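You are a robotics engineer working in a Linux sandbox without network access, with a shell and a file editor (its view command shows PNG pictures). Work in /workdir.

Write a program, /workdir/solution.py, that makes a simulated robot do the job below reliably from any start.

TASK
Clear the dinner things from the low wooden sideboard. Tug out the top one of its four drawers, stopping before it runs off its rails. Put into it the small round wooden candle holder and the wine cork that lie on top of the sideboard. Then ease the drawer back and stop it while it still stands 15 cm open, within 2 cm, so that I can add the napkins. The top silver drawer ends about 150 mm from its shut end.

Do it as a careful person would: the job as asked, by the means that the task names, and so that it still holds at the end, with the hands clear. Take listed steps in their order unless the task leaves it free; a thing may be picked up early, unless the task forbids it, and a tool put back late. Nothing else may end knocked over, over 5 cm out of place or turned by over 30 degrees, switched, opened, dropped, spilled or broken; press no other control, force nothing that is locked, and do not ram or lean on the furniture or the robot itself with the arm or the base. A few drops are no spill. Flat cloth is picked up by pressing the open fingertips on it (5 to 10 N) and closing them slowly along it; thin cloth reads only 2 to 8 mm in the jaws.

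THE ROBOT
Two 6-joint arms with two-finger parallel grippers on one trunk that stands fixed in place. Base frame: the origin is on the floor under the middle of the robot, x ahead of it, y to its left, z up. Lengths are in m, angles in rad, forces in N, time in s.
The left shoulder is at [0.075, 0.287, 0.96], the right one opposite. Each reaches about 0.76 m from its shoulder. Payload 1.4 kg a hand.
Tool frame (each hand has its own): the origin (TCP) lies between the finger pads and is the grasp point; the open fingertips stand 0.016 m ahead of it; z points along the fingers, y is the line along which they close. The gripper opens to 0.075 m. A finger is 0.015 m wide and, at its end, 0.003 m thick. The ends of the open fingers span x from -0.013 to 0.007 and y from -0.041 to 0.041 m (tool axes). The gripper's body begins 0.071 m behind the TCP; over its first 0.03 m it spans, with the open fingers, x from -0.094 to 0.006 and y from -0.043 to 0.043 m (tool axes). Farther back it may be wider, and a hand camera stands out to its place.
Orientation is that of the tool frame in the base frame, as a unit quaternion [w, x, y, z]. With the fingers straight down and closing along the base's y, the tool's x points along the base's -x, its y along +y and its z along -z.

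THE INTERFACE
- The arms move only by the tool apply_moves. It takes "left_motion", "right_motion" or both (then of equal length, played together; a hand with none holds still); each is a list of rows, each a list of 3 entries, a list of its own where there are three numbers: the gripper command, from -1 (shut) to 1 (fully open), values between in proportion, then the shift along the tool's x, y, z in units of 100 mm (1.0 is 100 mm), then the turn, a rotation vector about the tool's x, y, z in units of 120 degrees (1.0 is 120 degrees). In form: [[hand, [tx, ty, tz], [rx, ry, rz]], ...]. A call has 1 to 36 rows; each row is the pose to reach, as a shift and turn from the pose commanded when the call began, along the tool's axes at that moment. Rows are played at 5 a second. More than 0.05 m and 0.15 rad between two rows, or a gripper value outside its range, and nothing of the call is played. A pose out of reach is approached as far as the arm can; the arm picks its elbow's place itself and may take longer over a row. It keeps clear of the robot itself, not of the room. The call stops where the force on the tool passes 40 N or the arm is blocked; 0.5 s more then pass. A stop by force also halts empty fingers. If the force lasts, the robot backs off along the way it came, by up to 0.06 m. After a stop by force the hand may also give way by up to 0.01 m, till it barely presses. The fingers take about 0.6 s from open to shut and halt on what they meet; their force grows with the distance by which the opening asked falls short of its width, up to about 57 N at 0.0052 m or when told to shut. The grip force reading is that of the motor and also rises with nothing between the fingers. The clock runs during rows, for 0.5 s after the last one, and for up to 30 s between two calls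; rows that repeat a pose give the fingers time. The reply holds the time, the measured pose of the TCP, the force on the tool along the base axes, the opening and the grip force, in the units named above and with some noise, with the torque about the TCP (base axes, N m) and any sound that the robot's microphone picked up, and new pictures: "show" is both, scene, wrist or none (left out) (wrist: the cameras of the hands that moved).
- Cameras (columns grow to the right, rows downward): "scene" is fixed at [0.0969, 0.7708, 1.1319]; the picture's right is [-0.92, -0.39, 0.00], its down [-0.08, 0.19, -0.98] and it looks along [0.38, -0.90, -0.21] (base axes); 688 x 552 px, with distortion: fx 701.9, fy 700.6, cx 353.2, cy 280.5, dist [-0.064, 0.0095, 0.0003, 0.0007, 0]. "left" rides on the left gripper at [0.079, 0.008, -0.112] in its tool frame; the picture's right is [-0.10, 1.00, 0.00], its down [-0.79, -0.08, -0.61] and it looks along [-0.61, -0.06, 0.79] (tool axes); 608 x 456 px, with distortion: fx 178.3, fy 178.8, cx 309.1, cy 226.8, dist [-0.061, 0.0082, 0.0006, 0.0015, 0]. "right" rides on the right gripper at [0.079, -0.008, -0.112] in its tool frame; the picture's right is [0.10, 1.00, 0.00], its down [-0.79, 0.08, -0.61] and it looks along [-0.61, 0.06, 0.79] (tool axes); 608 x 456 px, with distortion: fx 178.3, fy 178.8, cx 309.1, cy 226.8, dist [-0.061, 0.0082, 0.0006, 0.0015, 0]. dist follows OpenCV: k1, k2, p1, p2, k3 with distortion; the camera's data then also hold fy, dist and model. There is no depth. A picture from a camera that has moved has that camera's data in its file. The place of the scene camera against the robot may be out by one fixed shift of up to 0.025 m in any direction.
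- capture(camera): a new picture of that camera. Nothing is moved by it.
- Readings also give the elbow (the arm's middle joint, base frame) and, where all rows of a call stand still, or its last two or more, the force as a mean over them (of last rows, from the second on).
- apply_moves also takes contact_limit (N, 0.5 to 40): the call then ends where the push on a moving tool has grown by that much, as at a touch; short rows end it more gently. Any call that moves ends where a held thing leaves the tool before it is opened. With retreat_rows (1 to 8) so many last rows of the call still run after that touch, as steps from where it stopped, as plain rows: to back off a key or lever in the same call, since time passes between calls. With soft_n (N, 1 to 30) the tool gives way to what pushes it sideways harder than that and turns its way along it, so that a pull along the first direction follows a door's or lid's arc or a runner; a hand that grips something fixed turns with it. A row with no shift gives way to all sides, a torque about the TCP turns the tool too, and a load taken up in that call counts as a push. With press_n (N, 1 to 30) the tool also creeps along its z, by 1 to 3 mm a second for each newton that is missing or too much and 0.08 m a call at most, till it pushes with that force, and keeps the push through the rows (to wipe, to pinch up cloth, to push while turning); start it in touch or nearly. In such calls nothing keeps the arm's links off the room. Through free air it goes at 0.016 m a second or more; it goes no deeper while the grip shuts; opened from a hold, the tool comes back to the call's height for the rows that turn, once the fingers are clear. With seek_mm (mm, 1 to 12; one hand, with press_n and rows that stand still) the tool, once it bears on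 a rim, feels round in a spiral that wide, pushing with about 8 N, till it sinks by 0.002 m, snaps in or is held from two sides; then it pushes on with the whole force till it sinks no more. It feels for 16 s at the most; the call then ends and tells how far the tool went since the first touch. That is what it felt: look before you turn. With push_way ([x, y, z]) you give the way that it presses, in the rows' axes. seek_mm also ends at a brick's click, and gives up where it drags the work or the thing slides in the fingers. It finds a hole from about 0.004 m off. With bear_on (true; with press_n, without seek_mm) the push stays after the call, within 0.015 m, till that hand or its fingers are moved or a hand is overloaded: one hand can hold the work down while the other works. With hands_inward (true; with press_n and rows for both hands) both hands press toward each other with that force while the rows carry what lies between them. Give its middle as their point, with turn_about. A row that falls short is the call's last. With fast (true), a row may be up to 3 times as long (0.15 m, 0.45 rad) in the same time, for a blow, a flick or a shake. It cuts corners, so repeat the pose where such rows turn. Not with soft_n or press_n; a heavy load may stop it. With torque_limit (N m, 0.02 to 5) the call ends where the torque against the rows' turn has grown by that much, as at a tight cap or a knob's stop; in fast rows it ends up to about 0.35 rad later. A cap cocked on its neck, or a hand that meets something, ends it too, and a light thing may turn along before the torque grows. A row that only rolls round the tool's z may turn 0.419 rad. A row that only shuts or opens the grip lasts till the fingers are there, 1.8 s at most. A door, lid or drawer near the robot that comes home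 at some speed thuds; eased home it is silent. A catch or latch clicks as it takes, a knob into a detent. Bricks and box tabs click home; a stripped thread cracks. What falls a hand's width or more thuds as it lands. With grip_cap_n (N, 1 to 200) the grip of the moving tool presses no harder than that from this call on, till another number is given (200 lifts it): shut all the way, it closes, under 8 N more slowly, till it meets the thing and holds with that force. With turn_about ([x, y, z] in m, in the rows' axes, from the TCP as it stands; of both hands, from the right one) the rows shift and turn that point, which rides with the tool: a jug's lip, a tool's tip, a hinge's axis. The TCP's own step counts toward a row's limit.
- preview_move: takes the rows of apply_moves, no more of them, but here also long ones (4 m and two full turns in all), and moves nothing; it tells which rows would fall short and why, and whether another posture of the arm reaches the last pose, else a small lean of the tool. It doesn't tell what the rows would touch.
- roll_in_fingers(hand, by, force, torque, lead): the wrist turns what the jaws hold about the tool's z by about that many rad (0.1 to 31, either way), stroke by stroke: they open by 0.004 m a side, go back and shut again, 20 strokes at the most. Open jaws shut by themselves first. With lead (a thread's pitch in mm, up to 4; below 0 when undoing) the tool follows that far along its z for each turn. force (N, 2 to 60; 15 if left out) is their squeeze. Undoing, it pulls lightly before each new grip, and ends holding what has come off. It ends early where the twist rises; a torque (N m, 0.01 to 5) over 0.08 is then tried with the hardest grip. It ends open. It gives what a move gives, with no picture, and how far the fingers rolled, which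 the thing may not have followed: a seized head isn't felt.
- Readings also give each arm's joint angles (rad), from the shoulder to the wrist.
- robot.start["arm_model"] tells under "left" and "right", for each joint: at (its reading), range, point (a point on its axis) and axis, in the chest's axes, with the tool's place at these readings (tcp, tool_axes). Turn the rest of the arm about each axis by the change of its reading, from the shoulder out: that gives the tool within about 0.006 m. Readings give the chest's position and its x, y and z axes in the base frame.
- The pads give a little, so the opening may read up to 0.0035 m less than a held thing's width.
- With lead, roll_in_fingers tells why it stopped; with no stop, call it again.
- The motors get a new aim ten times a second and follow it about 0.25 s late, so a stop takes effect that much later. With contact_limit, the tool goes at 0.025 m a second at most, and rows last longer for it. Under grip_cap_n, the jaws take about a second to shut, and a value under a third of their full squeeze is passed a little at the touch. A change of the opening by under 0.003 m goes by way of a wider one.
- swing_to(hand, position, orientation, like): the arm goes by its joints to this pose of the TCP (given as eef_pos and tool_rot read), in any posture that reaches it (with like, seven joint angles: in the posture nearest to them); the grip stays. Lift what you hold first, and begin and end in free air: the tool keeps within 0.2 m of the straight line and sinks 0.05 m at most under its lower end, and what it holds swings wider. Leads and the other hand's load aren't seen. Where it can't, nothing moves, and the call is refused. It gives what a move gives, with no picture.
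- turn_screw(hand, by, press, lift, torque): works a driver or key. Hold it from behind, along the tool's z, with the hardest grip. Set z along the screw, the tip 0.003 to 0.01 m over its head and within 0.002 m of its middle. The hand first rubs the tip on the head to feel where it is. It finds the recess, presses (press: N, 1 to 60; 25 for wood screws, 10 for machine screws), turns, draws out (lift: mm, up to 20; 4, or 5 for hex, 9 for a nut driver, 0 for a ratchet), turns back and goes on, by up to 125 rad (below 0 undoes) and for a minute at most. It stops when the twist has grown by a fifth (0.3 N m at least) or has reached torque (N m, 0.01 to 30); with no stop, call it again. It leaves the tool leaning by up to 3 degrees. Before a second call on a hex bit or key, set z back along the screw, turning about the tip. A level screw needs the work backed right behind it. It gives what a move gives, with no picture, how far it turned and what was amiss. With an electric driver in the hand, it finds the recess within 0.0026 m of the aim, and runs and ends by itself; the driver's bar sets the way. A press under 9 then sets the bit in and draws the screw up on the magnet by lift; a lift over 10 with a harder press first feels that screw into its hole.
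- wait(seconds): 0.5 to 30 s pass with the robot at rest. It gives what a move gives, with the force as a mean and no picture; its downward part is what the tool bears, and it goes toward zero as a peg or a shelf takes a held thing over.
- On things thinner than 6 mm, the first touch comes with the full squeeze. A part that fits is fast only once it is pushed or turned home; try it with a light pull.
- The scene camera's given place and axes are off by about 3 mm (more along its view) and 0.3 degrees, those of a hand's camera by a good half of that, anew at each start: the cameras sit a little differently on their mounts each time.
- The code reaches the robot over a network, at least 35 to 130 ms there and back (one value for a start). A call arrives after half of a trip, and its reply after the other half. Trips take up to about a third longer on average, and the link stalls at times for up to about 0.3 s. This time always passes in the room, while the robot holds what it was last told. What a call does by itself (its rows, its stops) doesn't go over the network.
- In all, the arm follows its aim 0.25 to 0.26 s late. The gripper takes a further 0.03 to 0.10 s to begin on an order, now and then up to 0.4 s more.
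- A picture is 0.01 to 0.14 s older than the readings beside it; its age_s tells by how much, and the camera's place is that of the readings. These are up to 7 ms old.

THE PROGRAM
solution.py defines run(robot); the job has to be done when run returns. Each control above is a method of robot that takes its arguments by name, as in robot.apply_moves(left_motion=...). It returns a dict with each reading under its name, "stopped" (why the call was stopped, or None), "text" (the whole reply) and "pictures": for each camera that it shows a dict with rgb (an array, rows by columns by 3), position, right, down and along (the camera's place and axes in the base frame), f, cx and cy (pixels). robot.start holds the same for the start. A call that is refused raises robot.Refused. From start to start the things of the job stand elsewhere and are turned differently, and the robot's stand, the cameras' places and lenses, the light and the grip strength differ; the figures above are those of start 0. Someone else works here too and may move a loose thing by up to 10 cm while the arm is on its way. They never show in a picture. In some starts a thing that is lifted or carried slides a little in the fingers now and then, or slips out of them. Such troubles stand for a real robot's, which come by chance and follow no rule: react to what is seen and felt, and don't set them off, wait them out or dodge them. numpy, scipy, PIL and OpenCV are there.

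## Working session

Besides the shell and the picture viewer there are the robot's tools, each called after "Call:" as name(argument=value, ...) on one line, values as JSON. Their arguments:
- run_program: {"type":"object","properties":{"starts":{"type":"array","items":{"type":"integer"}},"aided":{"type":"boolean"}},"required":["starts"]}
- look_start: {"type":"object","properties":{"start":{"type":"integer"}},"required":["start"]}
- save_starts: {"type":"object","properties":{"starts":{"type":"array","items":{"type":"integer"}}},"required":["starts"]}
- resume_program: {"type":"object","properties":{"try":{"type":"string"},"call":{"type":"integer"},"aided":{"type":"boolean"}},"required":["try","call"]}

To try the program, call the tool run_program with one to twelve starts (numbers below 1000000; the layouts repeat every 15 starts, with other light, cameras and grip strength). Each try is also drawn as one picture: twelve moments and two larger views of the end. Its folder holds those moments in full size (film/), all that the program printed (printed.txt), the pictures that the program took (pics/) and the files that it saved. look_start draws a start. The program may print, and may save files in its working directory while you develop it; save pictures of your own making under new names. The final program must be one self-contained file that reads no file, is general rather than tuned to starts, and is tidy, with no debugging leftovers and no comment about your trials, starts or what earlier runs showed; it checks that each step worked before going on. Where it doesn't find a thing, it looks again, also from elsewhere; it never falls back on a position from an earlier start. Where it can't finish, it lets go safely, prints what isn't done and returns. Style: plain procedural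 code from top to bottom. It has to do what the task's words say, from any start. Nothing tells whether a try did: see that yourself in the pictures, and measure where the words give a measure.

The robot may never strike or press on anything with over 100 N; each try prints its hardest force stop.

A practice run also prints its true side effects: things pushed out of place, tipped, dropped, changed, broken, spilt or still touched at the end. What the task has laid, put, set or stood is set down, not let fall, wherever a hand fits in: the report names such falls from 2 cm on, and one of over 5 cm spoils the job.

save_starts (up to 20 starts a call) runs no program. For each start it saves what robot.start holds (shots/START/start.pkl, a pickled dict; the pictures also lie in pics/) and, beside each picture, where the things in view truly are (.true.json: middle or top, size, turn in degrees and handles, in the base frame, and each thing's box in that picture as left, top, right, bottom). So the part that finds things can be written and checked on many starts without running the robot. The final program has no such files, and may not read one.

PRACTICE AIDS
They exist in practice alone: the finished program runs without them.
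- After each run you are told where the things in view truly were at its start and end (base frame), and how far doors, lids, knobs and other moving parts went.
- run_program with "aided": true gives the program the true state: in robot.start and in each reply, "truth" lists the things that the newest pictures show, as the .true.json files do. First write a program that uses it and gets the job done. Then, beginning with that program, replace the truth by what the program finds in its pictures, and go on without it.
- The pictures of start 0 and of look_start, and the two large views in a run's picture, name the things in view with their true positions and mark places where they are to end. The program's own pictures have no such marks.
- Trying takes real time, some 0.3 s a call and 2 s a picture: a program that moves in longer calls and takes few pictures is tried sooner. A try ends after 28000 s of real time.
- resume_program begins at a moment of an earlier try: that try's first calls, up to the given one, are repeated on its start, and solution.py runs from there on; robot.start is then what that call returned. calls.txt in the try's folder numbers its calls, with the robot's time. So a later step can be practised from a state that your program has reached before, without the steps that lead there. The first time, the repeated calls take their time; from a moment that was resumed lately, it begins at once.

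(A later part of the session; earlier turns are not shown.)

```bash
cd /workdir && ls && wc -l main.py dbg.py && cat mk.sh fin.sh ed.py && cat dbg.py
```

```text
a1.py
a2.py
a3.py
a4.py
a5.py
a6.py
a7.py
a8.py
base.py
dbg.py
dev.py
ds.py
e1.py
e10.py
e11.py
e12.py
e2.py
e3.py
e4.py
e5.py
e6.py
e7.py
e8.py
e9.py
ed.py
f1.pkl
f2.pkl
fin.sh
kin.py
lib.py
lk.py
main.py
main_v1.py
main_v2.py
man.py
mk.sh
mont.py
mv.py
o1
o2
ov.py
pics
pos.pkl
rm.py
rp.py
runs
see.py
shots
sk.pkl
sm.py
solution.py
start0
t1.py
t10.py
t11.py
t12.py
t13.py
t14.py
t15.py
t16.py
t2.py
t20.py
t21.py
t22.py
t23.py
t24.py
t25.py
t26.py
t27.py
t28.py
t29.py
t3.py
t30.py
t4.py
t5.py
t6.py
t7.py
t8.py
t9.py
x1.py
x2.py
x3.py
x4.py
  961 main.py
   27 dbg.py
  988 total
cat main.py dbg.py > solution.py; cp solution.py dev.py
grep -v "^ *trace[a-z_]*(" main.py > solution.py
import re
def sub(old,new,f='main.py'):
    s=open(f).read();assert s.count(old)==1,(s.count(old),old);open(f,'w').write(s.replace(old,new))
def fn(name,new,f='main.py'):
    s=open(f).read();m=re.search(r'^def %s\(.*?(?=\n\n\n|\Z)'%name,s,re.S|re.M);assert m,name
    new=new.strip('\n')
    s=s[:m.start()]+new+s[m.end():] if new else s[:m.start()]+s[m.end()+3:]
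    open(f,'w').write(s.rstrip('\n')+'\n')


import pickle, traceback, time
np.set_printoptions(precision=3, suppress=True, linewidth=200)
LINES, LOG = [], []
def trace(*a):
    LINES.append(" ".join(str(np.round(x, 3)) if isinstance(x, (float, np.ndarray, list)) else str(x) for x in a))
def trace_move(job, hand):
    r = job["reply"]
    extra = [l for l in r["text"].split("\n") if not l.startswith(("t:", "left_", "right_", "chest")) and "joints allow" not in l and not l.startswith("stops so far")]
    trace("  ", r["t"], hand[0], pose(job, hand)[0], "lag", ((pose(job, hand)[0] - job["aim"][hand][0]) * 1000).round().astype(int), "F", r[hand + "_contact_force"], "w", r[hand + "_gripper_width"], "!!" if r["stopped"] or any(extra) else "", r["stopped"] or "", *extra)
def trace_look(job, hand, view):
    tag = traceback.extract_stack()[-3].name
    r = job["reply"]
    LOG.append(dict(tag=tag, hand=hand, reply={k: v for k, v in r.items()}, room=job["room"], bar=dict(job.get("bar", {})), open=job["open"], skew=view["skew"], eye=view["eye"], axes=view["axes"]))
    trace("look", len(LOG) - 1, tag, hand, Rotation.from_matrix(view["skew"]).as_rotvec(degrees=True).round(1))
def trace_seen(job, tag, name, seen, hand):
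    T = [t for t in job["reply"].get("truth", []) if t["name"] == name]
    trace("seen", tag, name, seen["score"], seen["foot"] + job["bar"][hand], "lying %s" % seen["axis"] if seen.get("lying") else "", *(("true", T[0]["centre"], T[0].get("tilt")) if T else ()))
_run = run
def run(robot):
    LINES.clear(); LOG.clear()
    try:
        _run(robot)
    finally:
        open("log.txt", "w").write("\n".join(LINES) + "\n")
        pickle.dump(LOG, open("log.pkl", "wb"))
```

```bash
cd /workdir && sed -n 1,520p main.py
```

```text
"""Open the sideboard's top drawer, put the candle holder and the cork in, leave it 15 cm open.

All places are in the room frame: the base frame turned square to the sideboard, x into its front.
The arms' readings are off by some degrees, so each hand picture is first squared to the room's
straight edges, and each hand measures with its own camera what it is about to touch.
"""
import cv2
import numpy as np
from scipy.spatial.transform import Rotation

X, Y, Z = np.eye(3)
SIDE = {"left": 1, "right": -1}

# The robot.
FULL_OPENING = 0.075
FINGERTIP = 0.016            # ahead of the TCP
FINGER = np.array([[0.003, 0.001, 0.015], [0.01, 0.024, -0.068], [-0.03, 0.001, -0.075]])   # from its pad's plane
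HAND_CAMERA = {hand: np.array([0.086, 0.009 * side, -0.122]) for hand, side in SIDE.items()}
ARM_LENGTH = 0.5155          # from shoulder to wrist, stretched
NEAREST_BAR_X = 0.217        # a hand on the bar still clears the robot's bench here

# The sideboard, measured from the middle of the top drawer's bar.
BAR_HEIGHT = 0.75            # over the floor
BAR_HALF = 0.11
BAR_RADIUS = 0.006
NEXT_BAR = -0.15 * Z
TOP_Z, TOP_EDGE_X = 0.075, 0.025
TOP_AREA = np.array([[0.015, -0.305], [0.38, 0.32]])
DRAWER_FLOOR_Z, DRAWER_FRONT_X, DRAWER_HALF = -0.058, 0.07, 0.255

# The job. The rails end at 0.31 m.
WIDE_OPEN = 0.26
FINAL_OPEN = 0.15

# Each thing is a cylinder; its tone is brightness, redness and colour strength (see tones_of).
THINGS = {
    "candle holder": {"radius": 0.0205, "height": 0.0235, "glossy": True, "may_lie": False, "faintest": 0.145,
                      "lit": (0.42, 0.131, 0.575), "backlit": (0.25, 0.07, 0.12), "spread": (0.137, 0.026, 0.147)},
    "wine cork": {"radius": 0.0118, "height": 0.0385, "glossy": False, "may_lie": True, "faintest": 0.185,
                  "lit": (0.68, 0.017, 0.555), "backlit": (0.3, 0.0, 0.44), "spread": (0.22, 0.021, 0.06)},
}
# The least scores for a thing to count as seen: just where it was put, somewhere, and beyond doubt.
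SEEN_AS_EXPECTED, SEEN, SEEN_WELL = 0.85, 1.0, 1.35
BAR_SEEN = 0.3
BARRED = 100                 # the cost of a plan that can't be carried out


class GiveUp(Exception):
    """A step that the rest depends on could not be done."""


# ---------------------------------------------------------------- geometry

def unit(vectors):
    return vectors / (np.linalg.norm(vectors, axis=-1, keepdims=True) + 1e-12)


def span(half, step):
    count = round(half / step)
    return np.arange(-count, count + 1) * step


def grid(*axes):
    return np.stack(np.meshgrid(*axes, indexing="ij"), -1).reshape(-1, len(axes))


def attitude(heading, tilt, roll=0.0):
    """Tool axes for fingers leaning by tilt from straight down toward the heading (degrees)."""
    angles = np.stack(np.broadcast_arrays(heading, 180 - tilt, roll), -1)
    return Rotation.from_euler("ZYZ", angles, degrees=True).as_matrix()


def climb(score, start, steps):
    """Pattern search for the best score near start; each row of steps is one way to move."""
    moves = grid(*[[-1, -0.5, 0, 0.5, 1]] * len(steps)) @ steps
    for scale in (1, 1, 0.5, 0.2):
        tries = start + scale * moves
        values = score(tries)
        start = tries[np.argmax(values)]
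    return start, float(values.max())


# ---------------------------------------------------------------- pictures

def straight_edges(picture, on_hand):
    """For each straight edge: the normal of its plane of sight (base axes), length and doubt."""
    height, width = picture["rgb"].shape[:2]
    f, cx, cy = picture["f"], picture["cx"], picture["cy"]
    lens = np.array([[f, 0, cx], [0, picture["fy"], cy], [0, 0, 1]])
    ideal = np.array([[f, 0, cx + 50], [0, f, cy + 50], [0, 0, 1]])
    us, vs = cv2.initUndistortRectifyMap(lens, np.array(picture["dist"], float), None, ideal,
                                         (width + 100, height + 100), cv2.CV_32FC1)
    green = cv2.remap(np.ascontiguousarray(picture["rgb"][..., 1]), us, vs, cv2.INTER_LINEAR)
    found = cv2.createLineSegmentDetector(cv2.LSD_REFINE_STD, 0.8, 0.6, 1.0).detect(green)[0]
    if found is None:
        raise GiveUp("a camera shows nothing")
    ends = found.reshape(-1, 2, 2)
    length = np.linalg.norm(ends[:, 0] - ends[:, 1], axis=1)
    column, row = np.clip(ends.mean(1), 0, [width + 99, height + 99]).astype(int).T
    u, v = us[row, column], vs[row, column]
    keep = (length > 14) & (u > 4) & (u < width - 5) & (v > 4) & (v < height - 5)
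    if on_hand:
        down_the_gripper = (v - cy) / f + 0.18
        gripper_half = np.minimum(0.8, 0.35 + 1.1 * down_the_gripper)
        keep &= (down_the_gripper < 0) | (np.abs(u - cx) / f > gripper_half)
    rays = unit(np.concatenate([ends[keep] - ideal[:2, 2], np.full((keep.sum(), 2, 1), f)], 2))
    normals = np.cross(rays[:, 0], rays[:, 1])
    doubt = 0.003 + 0.35 / np.sqrt(length[keep] * np.linalg.norm(normals, axis=1) * f)
    axes = np.array([picture["right"], picture["down"], picture["along"]])
    return unit(normals) @ axes, length[keep], doubt


def squareness(turns, edges, slack):
    """For each rotation vector: the length of the edges that it lays along x, y or z."""
    normals, length, doubt = edges
    misfit = np.abs(Rotation.from_rotvec(turns).as_matrix() @ normals.T).min(1)
    return np.exp(-0.5 * misfit ** 2 / (doubt ** 2 + slack ** 2)) @ length


def room_axes(pictures):
    """The turn from the base frame to the room frame."""
    edges = {name: straight_edges(picture, name in SIDE) for name, picture in pictures.items()}
    pooled = [np.concatenate(part) for part in zip(*edges.values())]
    turns = np.radians(span(40, 1))[:, None] * Z
    turns = turns[np.argmax(squareness(turns, pooled, 0.04))] + np.radians(span(5, 0.1))[:, None] * Z
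    return Rotation.from_rotvec(turns[np.argmax(squareness(turns, edges["scene"], 0))]).as_matrix()


def tones_of(picture):
    """Brightness, redness and colour strength, with the grey gripper as the white balance."""
    rgb = cv2.GaussianBlur(picture["rgb"].astype(np.float32), (0, 0), 0.6) + 8
    column, row, size = int(picture["cx"]), int(picture["cy"]), int(picture["f"] / 5)
    grey = rgb[row + 3 * size:row + 6 * size, column - size:column + size].mean((0, 1))
    red, green, blue = np.log(rgb / grey).transpose(2, 0, 1)
    bright = rgb[..., 1] / np.percentile(rgb[::4, ::4, 1], 92)
    redness = (red - green) - 0.5 * (green - blue) + 0.19 * (bright - 0.6)
    strength = (red - blue) + 0.43 * (bright - 0.6)
    return np.dstack([bright, redness, strength]).astype(np.float32)


def squared_view(picture, room, tcp, last_skew, drift):
    """A hand picture with its camera turned about the TCP till the room's edges run true.

    That turn, the skew, is expected within about drift degrees of the last one.
    """
    normals, length, doubt = straight_edges(picture, True)
    normals, drift = normals @ room.T, np.radians(drift)
    last = Rotation.from_matrix(last_skew).as_rotvec()
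    changes = grid(*[span(2.4, 0.4)] * 3)
    fit = squareness(last + drift * changes, (normals, length, doubt), 0.25 * drift)
    turn = last + drift * changes[np.argmax(fit * np.exp(-0.04 * (changes ** 2).sum(1)))]
    for scale in (4, 4, 3, 3, 2, 2, 2, 2):
        turned = Rotation.from_rotvec(turn).apply(normals)
        nearest = np.eye(3)[np.abs(turned).argmin(1)]
        misfit, slope = (turned * nearest).sum(1), np.cross(turned, nearest)
        weighted = slope.T / (doubt * (1 + (misfit / (scale * doubt)) ** 2)) ** 2
        turn = turn - np.linalg.solve(weighted @ slope + np.eye(3) / drift ** 2,
                                      weighted @ misfit + (turn - last) / drift ** 2)
    skew = Rotation.from_rotvec(turn).as_matrix()
    axes = np.array([picture["right"], picture["down"], picture["along"]]) @ room.T @ skew.T
    eye = tcp + skew @ (room @ picture["position"] - tcp)
    clear = np.pad(np.ones(np.subtract(picture["rgb"].shape[:2], 4), np.uint8), 2)
    return dict(picture, axes=axes, eye=eye, skew=skew, tones=tones_of(picture), clear=clear)


def project(view, points):
    local = (points - view["eye"]) @ view["axes"].T
    x, y = np.moveaxis(np.clip(local[..., :2] / np.maximum(local[..., 2:], 1e-4), -3, 3), -1, 0)
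    k1, k2, p1, p2, k3 = view["dist"]
    rr = x * x + y * y
    gain = 1 + rr * (k1 + rr * (k2 + rr * k3))
    u = view["f"] * (x * gain + 2 * p1 * x * y + p2 * (rr + 2 * x * x)) + view["cx"]
    v = view["fy"] * (y * gain + p1 * (rr + 2 * y * y) + 2 * p2 * x * y) + view["cy"]
    return np.where(rr < 6, u, -1).astype(np.float32), v.astype(np.float32)


def sample(view, points):
    """The tones at an (n, k, 3) array of points, and which of them are in clear view."""
    u, v = project(view, points)
    parts = [cv2.remap(view["tones"], u[i:i + 30000], v[i:i + 30000], cv2.INTER_LINEAR)
             for i in range(0, len(u), 30000)]
    height, width = view["clear"].shape
    clear = view["clear"][np.clip(v + 0.5, 0, height - 1).astype(int), np.clip(u + 0.5, 0, width - 1).astype(int)]
    return np.concatenate(parts), clear > 0


def blank_fingers(view, tcp, axes, width):
    for side in (-1, 1):
        corners = tcp + ((FINGER + width / 2 * Y) * [1, side, 1]) @ axes.T
        cv2.fillConvexPoly(view["clear"], np.stack(project(view, corners), 1).round().astype(np.int32), 0)


# ---------------------------------------------------------------- finding things

def bar_score(view, middles):
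    """How well a pale bar with bent ends stands out from wood or floor at each of these places."""
    bend = 0.014
    angle = np.radians(np.r_[-80, -60, -40, np.zeros(14), 40, 60, 80])[:, None]
    straight = np.r_[-1, -1, -1, np.linspace(-1, 1, 14), 1, 1, 1][:, None] * (BAR_HALF - bend)
    line = middles[:, None] + (straight + bend * np.sin(angle)) * Y + bend * (1 - np.cos(angle)) * X
    sight = line - view["eye"]
    across = unit(np.cross(sight, np.cos(angle) * Y + np.sin(angle) * X))
    blur = 1.2 * np.linalg.norm(sight, axis=2, keepdims=True) / view["f"]
    edges = []
    for way in (across, -across):
        inner, _ = sample(view, line + way * np.maximum(0.7 * BAR_RADIUS - blur, 0))
        outer, inside = sample(view, line + way * (BAR_RADIUS + blur))
        edges.append(np.maximum((inner - outer) @ [1, 0, -1], 0) * inside)
    return np.tanh(np.sqrt(edges[0] * edges[1]) / 0.6).mean(1)


def find_bar(view, guess, slack, shut):
    """The middle of the top bar within slack (x, y, z) of the guess, or None.

    While the drawer is shut, the bar under it is fitted along with it, which fixes the distance.
    """
    def score(middles):
        value = bar_score(view, middles)
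        if shut:
            value = 0.6 * value + 0.4 * bar_score(view, middles + NEXT_BAR)
        return value / (1 + 0.1 * (((middles - guess) / np.maximum(slack, 0.001)) ** 2).sum(1))

    tries = guess + grid(span(slack[0], 0.004), span(slack[1], 0.01), span(slack[2], 0.004))
    start = tries[np.argmax(score(tries))]
    along = unit((start - view["eye"]) * (X + Z))
    steps = [0.008 * along, 0.003 * np.cross(along, Y)] if slack[2] else [0.004 * X]
    middle, value = climb(score, start, np.array(steps + [0.006 * Y]))
    trace("bar", middle, "guess", guess, round(value, 2))
    return middle if value > BAR_SEEN else None


def likeness(tones, thing):
    """From 0 to 1: how near these tones come to the thing's, anywhere between lit and backlit."""
    off = (tones - thing["lit"]) / thing["spread"]
    to_shade = np.subtract(thing["backlit"], thing["lit"]) / thing["spread"]
    shade = np.clip(off @ to_shade / (to_shade @ to_shade + 1), 0, 1)
    return np.exp(-0.5 * (((off - shade[..., None] * to_shade) ** 2).sum(-1) + shade ** 2))


def thing_scores(view, thing, middles, axes, slack=0.0):
    """How well the thing fits the picture at each of these middles and axes, in two scores.

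    The first goes mostly by its outline and places it; the second, by its tone too, tells it apart.
    """
    bevel = 0.002
    radius, half = thing["radius"] - bevel, thing["height"] / 2 - bevel
    sight, axis = (middles - view["eye"])[:, None], axes[:, None]
    side = unit(np.cross(axis, sight))
    lengthwise = np.linspace(-0.9, 0.9, 6)[:, None] * half * axis
    angle = np.radians(np.linspace(35, 145, 6))[:, None]
    points, normals = [], []
    for sign in (-1, 1):
        points.append(sign * radius * side + lengthwise)
        normals.append(np.broadcast_to(sign * side, lengthwise.shape))
        # A glossy end face blends in with the sideboard: its near rim is the edge that shows.
        end_shows = (-sign * (sight * axis).sum(2, keepdims=True) > half) & (not thing["glossy"])
        out = np.cross(side, axis) * np.where(end_shows, 1, -1)
        rim = sign * half * axis + radius * (np.cos(angle) * side + np.sin(angle) * out)
        normal = unit(np.cross(np.cos(angle) * out - np.sin(angle) * side, sight + rim))
        points.append(rim)
        normals.append(normal * np.sign((normal * rim).sum(2, keepdims=True)))
    points, normals = np.concatenate(points, 1), np.concatenate(normals, 1)
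    outline = middles[:, None] + points + bevel * normals
    blur = np.maximum(1.3 * np.linalg.norm(sight, axis=2, keepdims=True) / view["f"], slack)
    inner, _ = sample(view, outline - blur * normals)
    outer, inside = sample(view, outline + blur * normals)
    body, _ = sample(view, middles[:, None] + 0.6 * points[:, ::2])
    around, _ = sample(view, outline[:, ::2] + (blur + 0.003) * normals[:, ::2])
    step = np.linalg.norm((inner - outer).reshape(-1, 8, 3, 3).mean(2) * [1.6, 2, 1.2], axis=2)
    edge = np.exp(np.log(step / (step + 0.2) + 0.05).mean(1))
    tone, apart = likeness(body, thing).mean(1), 1 - 0.7 * likeness(around, thing).mean(1)
    return inside.all(1) * edge * np.array([np.sqrt(tone), tone * apart / thing["faintest"]])


def sightings(view, thing, area, ground):
    """The likeliest places of the thing, best first, on a surface at about this height.

    The area is given by its low and its high (x, y) corner.
    """
    spots = grid(*[np.arange(low, high + 0.001, 0.004) for low, high in area.T])
    found = []
    for lying in ([False, True] if thing["may_lie"] else [False]):
        rise = thing["radius"] if lying else thing["height"] / 2

        def axes_of(tries):
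            turn = tries[:, 3:]
            return np.cos(turn) * X + np.sin(turn) * Y if lying else np.ones_like(turn) * Z

        def scores(tries, slack=0.0):
            odds = (0.75 if lying else 1) / (1 + 0.03 * ((tries[:, 2] - rise - ground) / 0.006) ** 2)
            within = ((tries[:, :2] > area[0] - 0.002) & (tries[:, :2] < area[1] + 0.002)).all(1)
            return within * odds * thing_scores(view, thing, tries[:, :3], axes_of(tries), slack)

        middles = np.concatenate([np.c_[spots, np.full(len(spots), ground + rise + off)]
                                  for off in span(0.012, 0.004)])
        tones, inside = sample(view, middles[:, None] + 0.006 * np.array([Y, -Y, Z, -Z]))
        likely = middles[np.argsort(-(likeness(tones, thing) * inside).mean(1))[:1500 if lying else 6000]]
        turns = np.radians(np.arange(0, 180, 20)) if lying else [0]
        tries = np.concatenate([np.c_[likely, np.full(len(likely), turn)] for turn in turns])
        values = scores(tries, 0.003)[1]
        rays = unit(tries[:, :3] - view["eye"])
        for _ in range(3):
            index = np.argmax(values)
            along = rays[index]
            side = unit(np.cross(Z, along))
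            steps = np.zeros((4, 4))
            steps[:3, :3] = 0.008 * along, 0.0015 * side, 0.0015 * np.cross(along, side)
            steps[3, 3] = 0.2
            close_by = tries[index] + grid(span(6, 1), span(4, 1), span(5, 1)) @ steps[:3]
            start = close_by[np.argmax(scores(close_by, 0.0015)[0])]
            fit, _ = climb(lambda fits: scores(fits)[0], start, steps if lying else steps[:3])
            found.append({"score": scores(fit[None])[1, 0], "foot": fit[:3] - rise * Z,
                          "lying": lying, "axis": axes_of(fit[None])[0]})
            values[np.linalg.norm(np.cross(tries[:, :3] - view["eye"], along), axis=1) < 0.012] = 0
    return sorted(found, key=lambda seen: -seen["score"])


def area_round(foot, half, limits):
    return np.clip(foot[:2] + [[-half], [half]], *limits)


def clutter_at(view, spots, radius):
    """From 0 to 1: how uneven the drawer's plain floor looks within this radius of each spot."""
    disc = grid(span(1, 0.125), span(1, 0.08), [0])
    weight = np.maximum(1 - np.linalg.norm(disc, axis=1), 0)
    weight /= weight.sum()
    tones, inside = sample(view, spots[:, None] + radius * disc)
    mark = tones[..., 2] - np.log(tones[..., 0] + 0.05)
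    return np.tanh((np.abs(mark - (mark @ weight)[:, None]) / 0.12 + ~inside) @ weight)


# ---------------------------------------------------------------- moving

def pose(job, hand):
    reply = job["reply"]
    w, x, y, z = reply[hand + "_tool_rot"]
    return job["room"] @ reply[hand + "_eef_pos"], job["room"] @ Rotation.from_quat([x, y, z, w]).as_matrix()


def opening(job, hand):
    return job["reply"][hand + "_gripper_width"]


def shoulder(job, hand):
    """Where the arm's upright first axis meets the height of its shoulder."""
    return job["room"] @ [0.06, 0.3 * SIDE[hand], 0.96]


def stretch(job, hand, tcp, axes):
    """The distance from shoulder to wrist that this pose (or each of these poses) takes."""
    axes = job["skew"][hand].T @ axes
    fingers = axes[..., 2]
    joint = tcp - 0.1666 * fingers - 0.044 * axes[..., 0] - shoulder(job, hand)
    outward = unit(joint * (X + Y))
    link = unit((fingers * outward).sum(-1, keepdims=True) * outward + fingers * Z)
    return np.linalg.norm(joint - 0.074 * link - 0.02 * outward, axis=-1)


def rein_in_aim(job, hand):
    """The robot drops what it can't reach of a command: keep the noted aim near the reading."""
    (aim, aim_axes), (place, axes) = job["aim"][hand], pose(job, hand)
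    turned = Rotation.from_matrix(axes.T @ aim_axes).magnitude() > 0.06
    job["aim"][hand] = place + np.clip(aim - place, -0.007, 0.007), axes if turned else aim_axes


def move(job, paths, step=0.035, rest=1):
    """Lead each hand through its list of (place, tool axes); False if the robot stopped early."""
    tracks = {hand: [job["aim"][hand]] for hand in paths}
    for leg in zip(*paths.values()):
        changes = []
        for hand, (place, axes) in zip(paths, leg):
            excess = max(stretch(job, hand, place, axes) - ARM_LENGTH, 0)
            place = place - 1.1 * excess * unit((place - shoulder(job, hand)) * (X + Y))
            start, start_axes = tracks[hand][-1]
            turn = Rotation.from_matrix(start_axes.T @ job["skew"][hand].T @ axes).as_rotvec()
            changes.append((hand, start, start_axes, place - start, turn))
        count = 1 + int(max(max(np.linalg.norm(shift) / step, np.linalg.norm(turn) / 0.14)
                            for _, _, _, shift, turn in changes))
        for hand, start, start_axes, shift, turn in changes:
            tracks[hand] += [(start + shift * part, start_axes @ Rotation.from_rotvec(turn * part).as_matrix())
                             for part in np.arange(1, count + 1) / count]
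    tracks = {hand: track[1:] + track[-1:] * rest for hand, track in tracks.items()}
    for first in range(0, max(map(len, tracks.values())), 36):
        motions = {}
        for hand, track in tracks.items():
            start, start_axes = job["aim"][hand]
            grip = float(np.clip(2 * job["jaws"][hand] / FULL_OPENING - 1, -1, 1))
            motions[hand + "_motion"] = [
                [grip, (start_axes.T @ (place - start) / 0.1).tolist(),
                 (Rotation.from_matrix(start_axes.T @ axes).as_rotvec(degrees=True) / 120).tolist()]
                for place, axes in track[first:first + 36]]
        job["reply"] = job["robot"].apply_moves(**motions)
        for hand, track in tracks.items():
            job["aim"][hand] = pose(job, hand) if job["reply"]["stopped"] else track[first:first + 36][-1]
            if hand + " hand out of reach" in job["reply"]["text"]:
                rein_in_aim(job, hand)
            trace_move(job, hand)
        if job["reply"]["stopped"]:
            return False
    return True


def nudge(job, hand, place, axes, step=0.012):
    """Move so that the reading, not the command, ends at this place."""
    trail = np.clip(job["aim"][hand][0] - pose(job, hand)[0], -0.015, 0.015)
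    return move(job, {hand: [(place + trail, axes)]}, step, rest=2)


def shift(job, hand, by, step=0.02, rest=1):
    place, axes = job["aim"][hand]
    return move(job, {hand: [(place + by, job["skew"][hand] @ axes)]}, step, rest)


def feel_down(job, hand):
    """Go down in small steps till the hand no longer follows; how far the aim went on after that."""
    step, stalled = 0.005, 0
    for _ in range(50):
        before = pose(job, hand)[0][2]
        if not shift(job, hand, -step * Z, 0.003):
            return 0.0
        stalled = stalled + 1 if before - pose(job, hand)[0][2] < 0.35 * step else 0
        if stalled == 2:
            break
    return stalled * step


def set_jaws(job, hand, width):
    job["jaws"][hand] = width
    shift(job, hand, np.zeros(3), rest=4)


def look(job, hand):
    """Let the soft wrist come to rest, then take a picture and square it."""
    job["reply"] = {**job["robot"].wait(seconds=0.9), **job["robot"].capture(camera=hand)}
    place, axes = pose(job, hand)
    last = job["looked_from"].get(hand)
    drift = 3.5 if last is None else min(0.3 + 3 * np.linalg.norm(place - last), 1.0)
    view = squared_view(job["reply"]["pictures"][hand], job["room"], place, job["skew"][hand], drift)
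    blank_fingers(view, place, view["skew"] @ axes, opening(job, hand))
    job["skew"][hand], job["looked_from"][hand] = view["skew"], place
    trace_look(job, hand, view)
    return view


def rest_pose(job, hand, heading=-5, tilt=22):
    side = SIDE[hand]
    return job["room"] @ [0.3, 0.26 * side, 1.04], job["room"] @ attitude(heading * side, tilt)


def go_to_rest(job, *hands):
    """Up first, then back to where a hand is clear of everything and sees the drawers."""
    paths = {}
    for hand in hands:
        place, axes = job["aim"][hand]
        if np.linalg.norm(place - rest_pose(job, hand)[0]) > 0.01:
            lifted = place + max(BAR_HEIGHT + TOP_Z + 0.09 - place[2], 0) * Z
            paths[hand] = [(lifted, job["skew"][hand] @ axes), rest_pose(job, hand)]
    if paths and not move(job, paths):
        raise GiveUp("a hand was blocked on its way back")
    for hand in paths:
        rein_in_aim(job, hand)


def other(hand):
    return "left" if hand == "right" else "right"


# ---------------------------------------------------------------- the drawer

def find_sideboard(job):
    """Find the shut top bar from afar with both hands, then once more from close by."""
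    job["jaws"] = {hand: 0.004 for hand in SIDE}
    for heading, tilt in ((-5, 22), (-20, 35), (15, 30)):
        move(job, {hand: [rest_pose(job, hand, heading, tilt)] for hand in SIDE})
        bars = {hand: find_bar(look(job, hand), np.array([0.58, 0, BAR_HEIGHT]), (0.26, 0.35, 0), True)
                for hand in SIDE}
        if all(bar is not None for bar in bars.values()) and np.linalg.norm(bars["left"] - bars["right"]) < 0.06:
            break
    else:
        raise GiveUp("the top drawer's handle was not found")
    job["bar_from_rest"] = bars
    job["bar"] = dict(bars)
    move(job, {hand: [survey_pose(job, hand, 36)] for hand in SIDE})
    for hand in SIDE:
        bar = find_bar(look(job, hand), bars[hand], (0.04, 0.03, 0.036), True)
        if bar is not None:
            job["bar"][hand] = bar


def room_behind(job, bar):
    """How much nearer to the robot's bench a hand on the bar may come from here."""
    return (job["room"].T @ bar)[0] - NEAREST_BAR_X


def bar_attitude(job, hand, bar):
    """The fingers slant in under the top's edge, and stand upright near the robot's bench."""
    return attitude(0, np.interp(room_behind(job, bar), [0.01, 0.23], [0, 45]), 90 * SIDE[hand])


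def bar_jaws(job, bar):
    return np.interp(room_behind(job, bar), [0.01, 0.13], [0.03, 0.04])


def holds_bar(job, hand):
    return 0.006 < opening(job, hand) < 0.016


def let_go_of_bar(job, hand):
    place, axes = pose(job, hand)
    axes = job["skew"][hand] @ axes
    move(job, {hand: [(place, axes)]}, 0.005)
    set_jaws(job, hand, bar_jaws(job, place))
    move(job, {hand: [(place - 0.03 * axes[:, 2], axes)]}, 0.01, rest=0)
    move(job, {hand: [(place - 0.12 * axes[:, 2], axes)]})


def grip_bar(job, hand):
    """Take hold of the top bar, wherever the drawer now stands."""
    go_to_rest(job, other(hand))
    shut = job["open"] < 0.01
```

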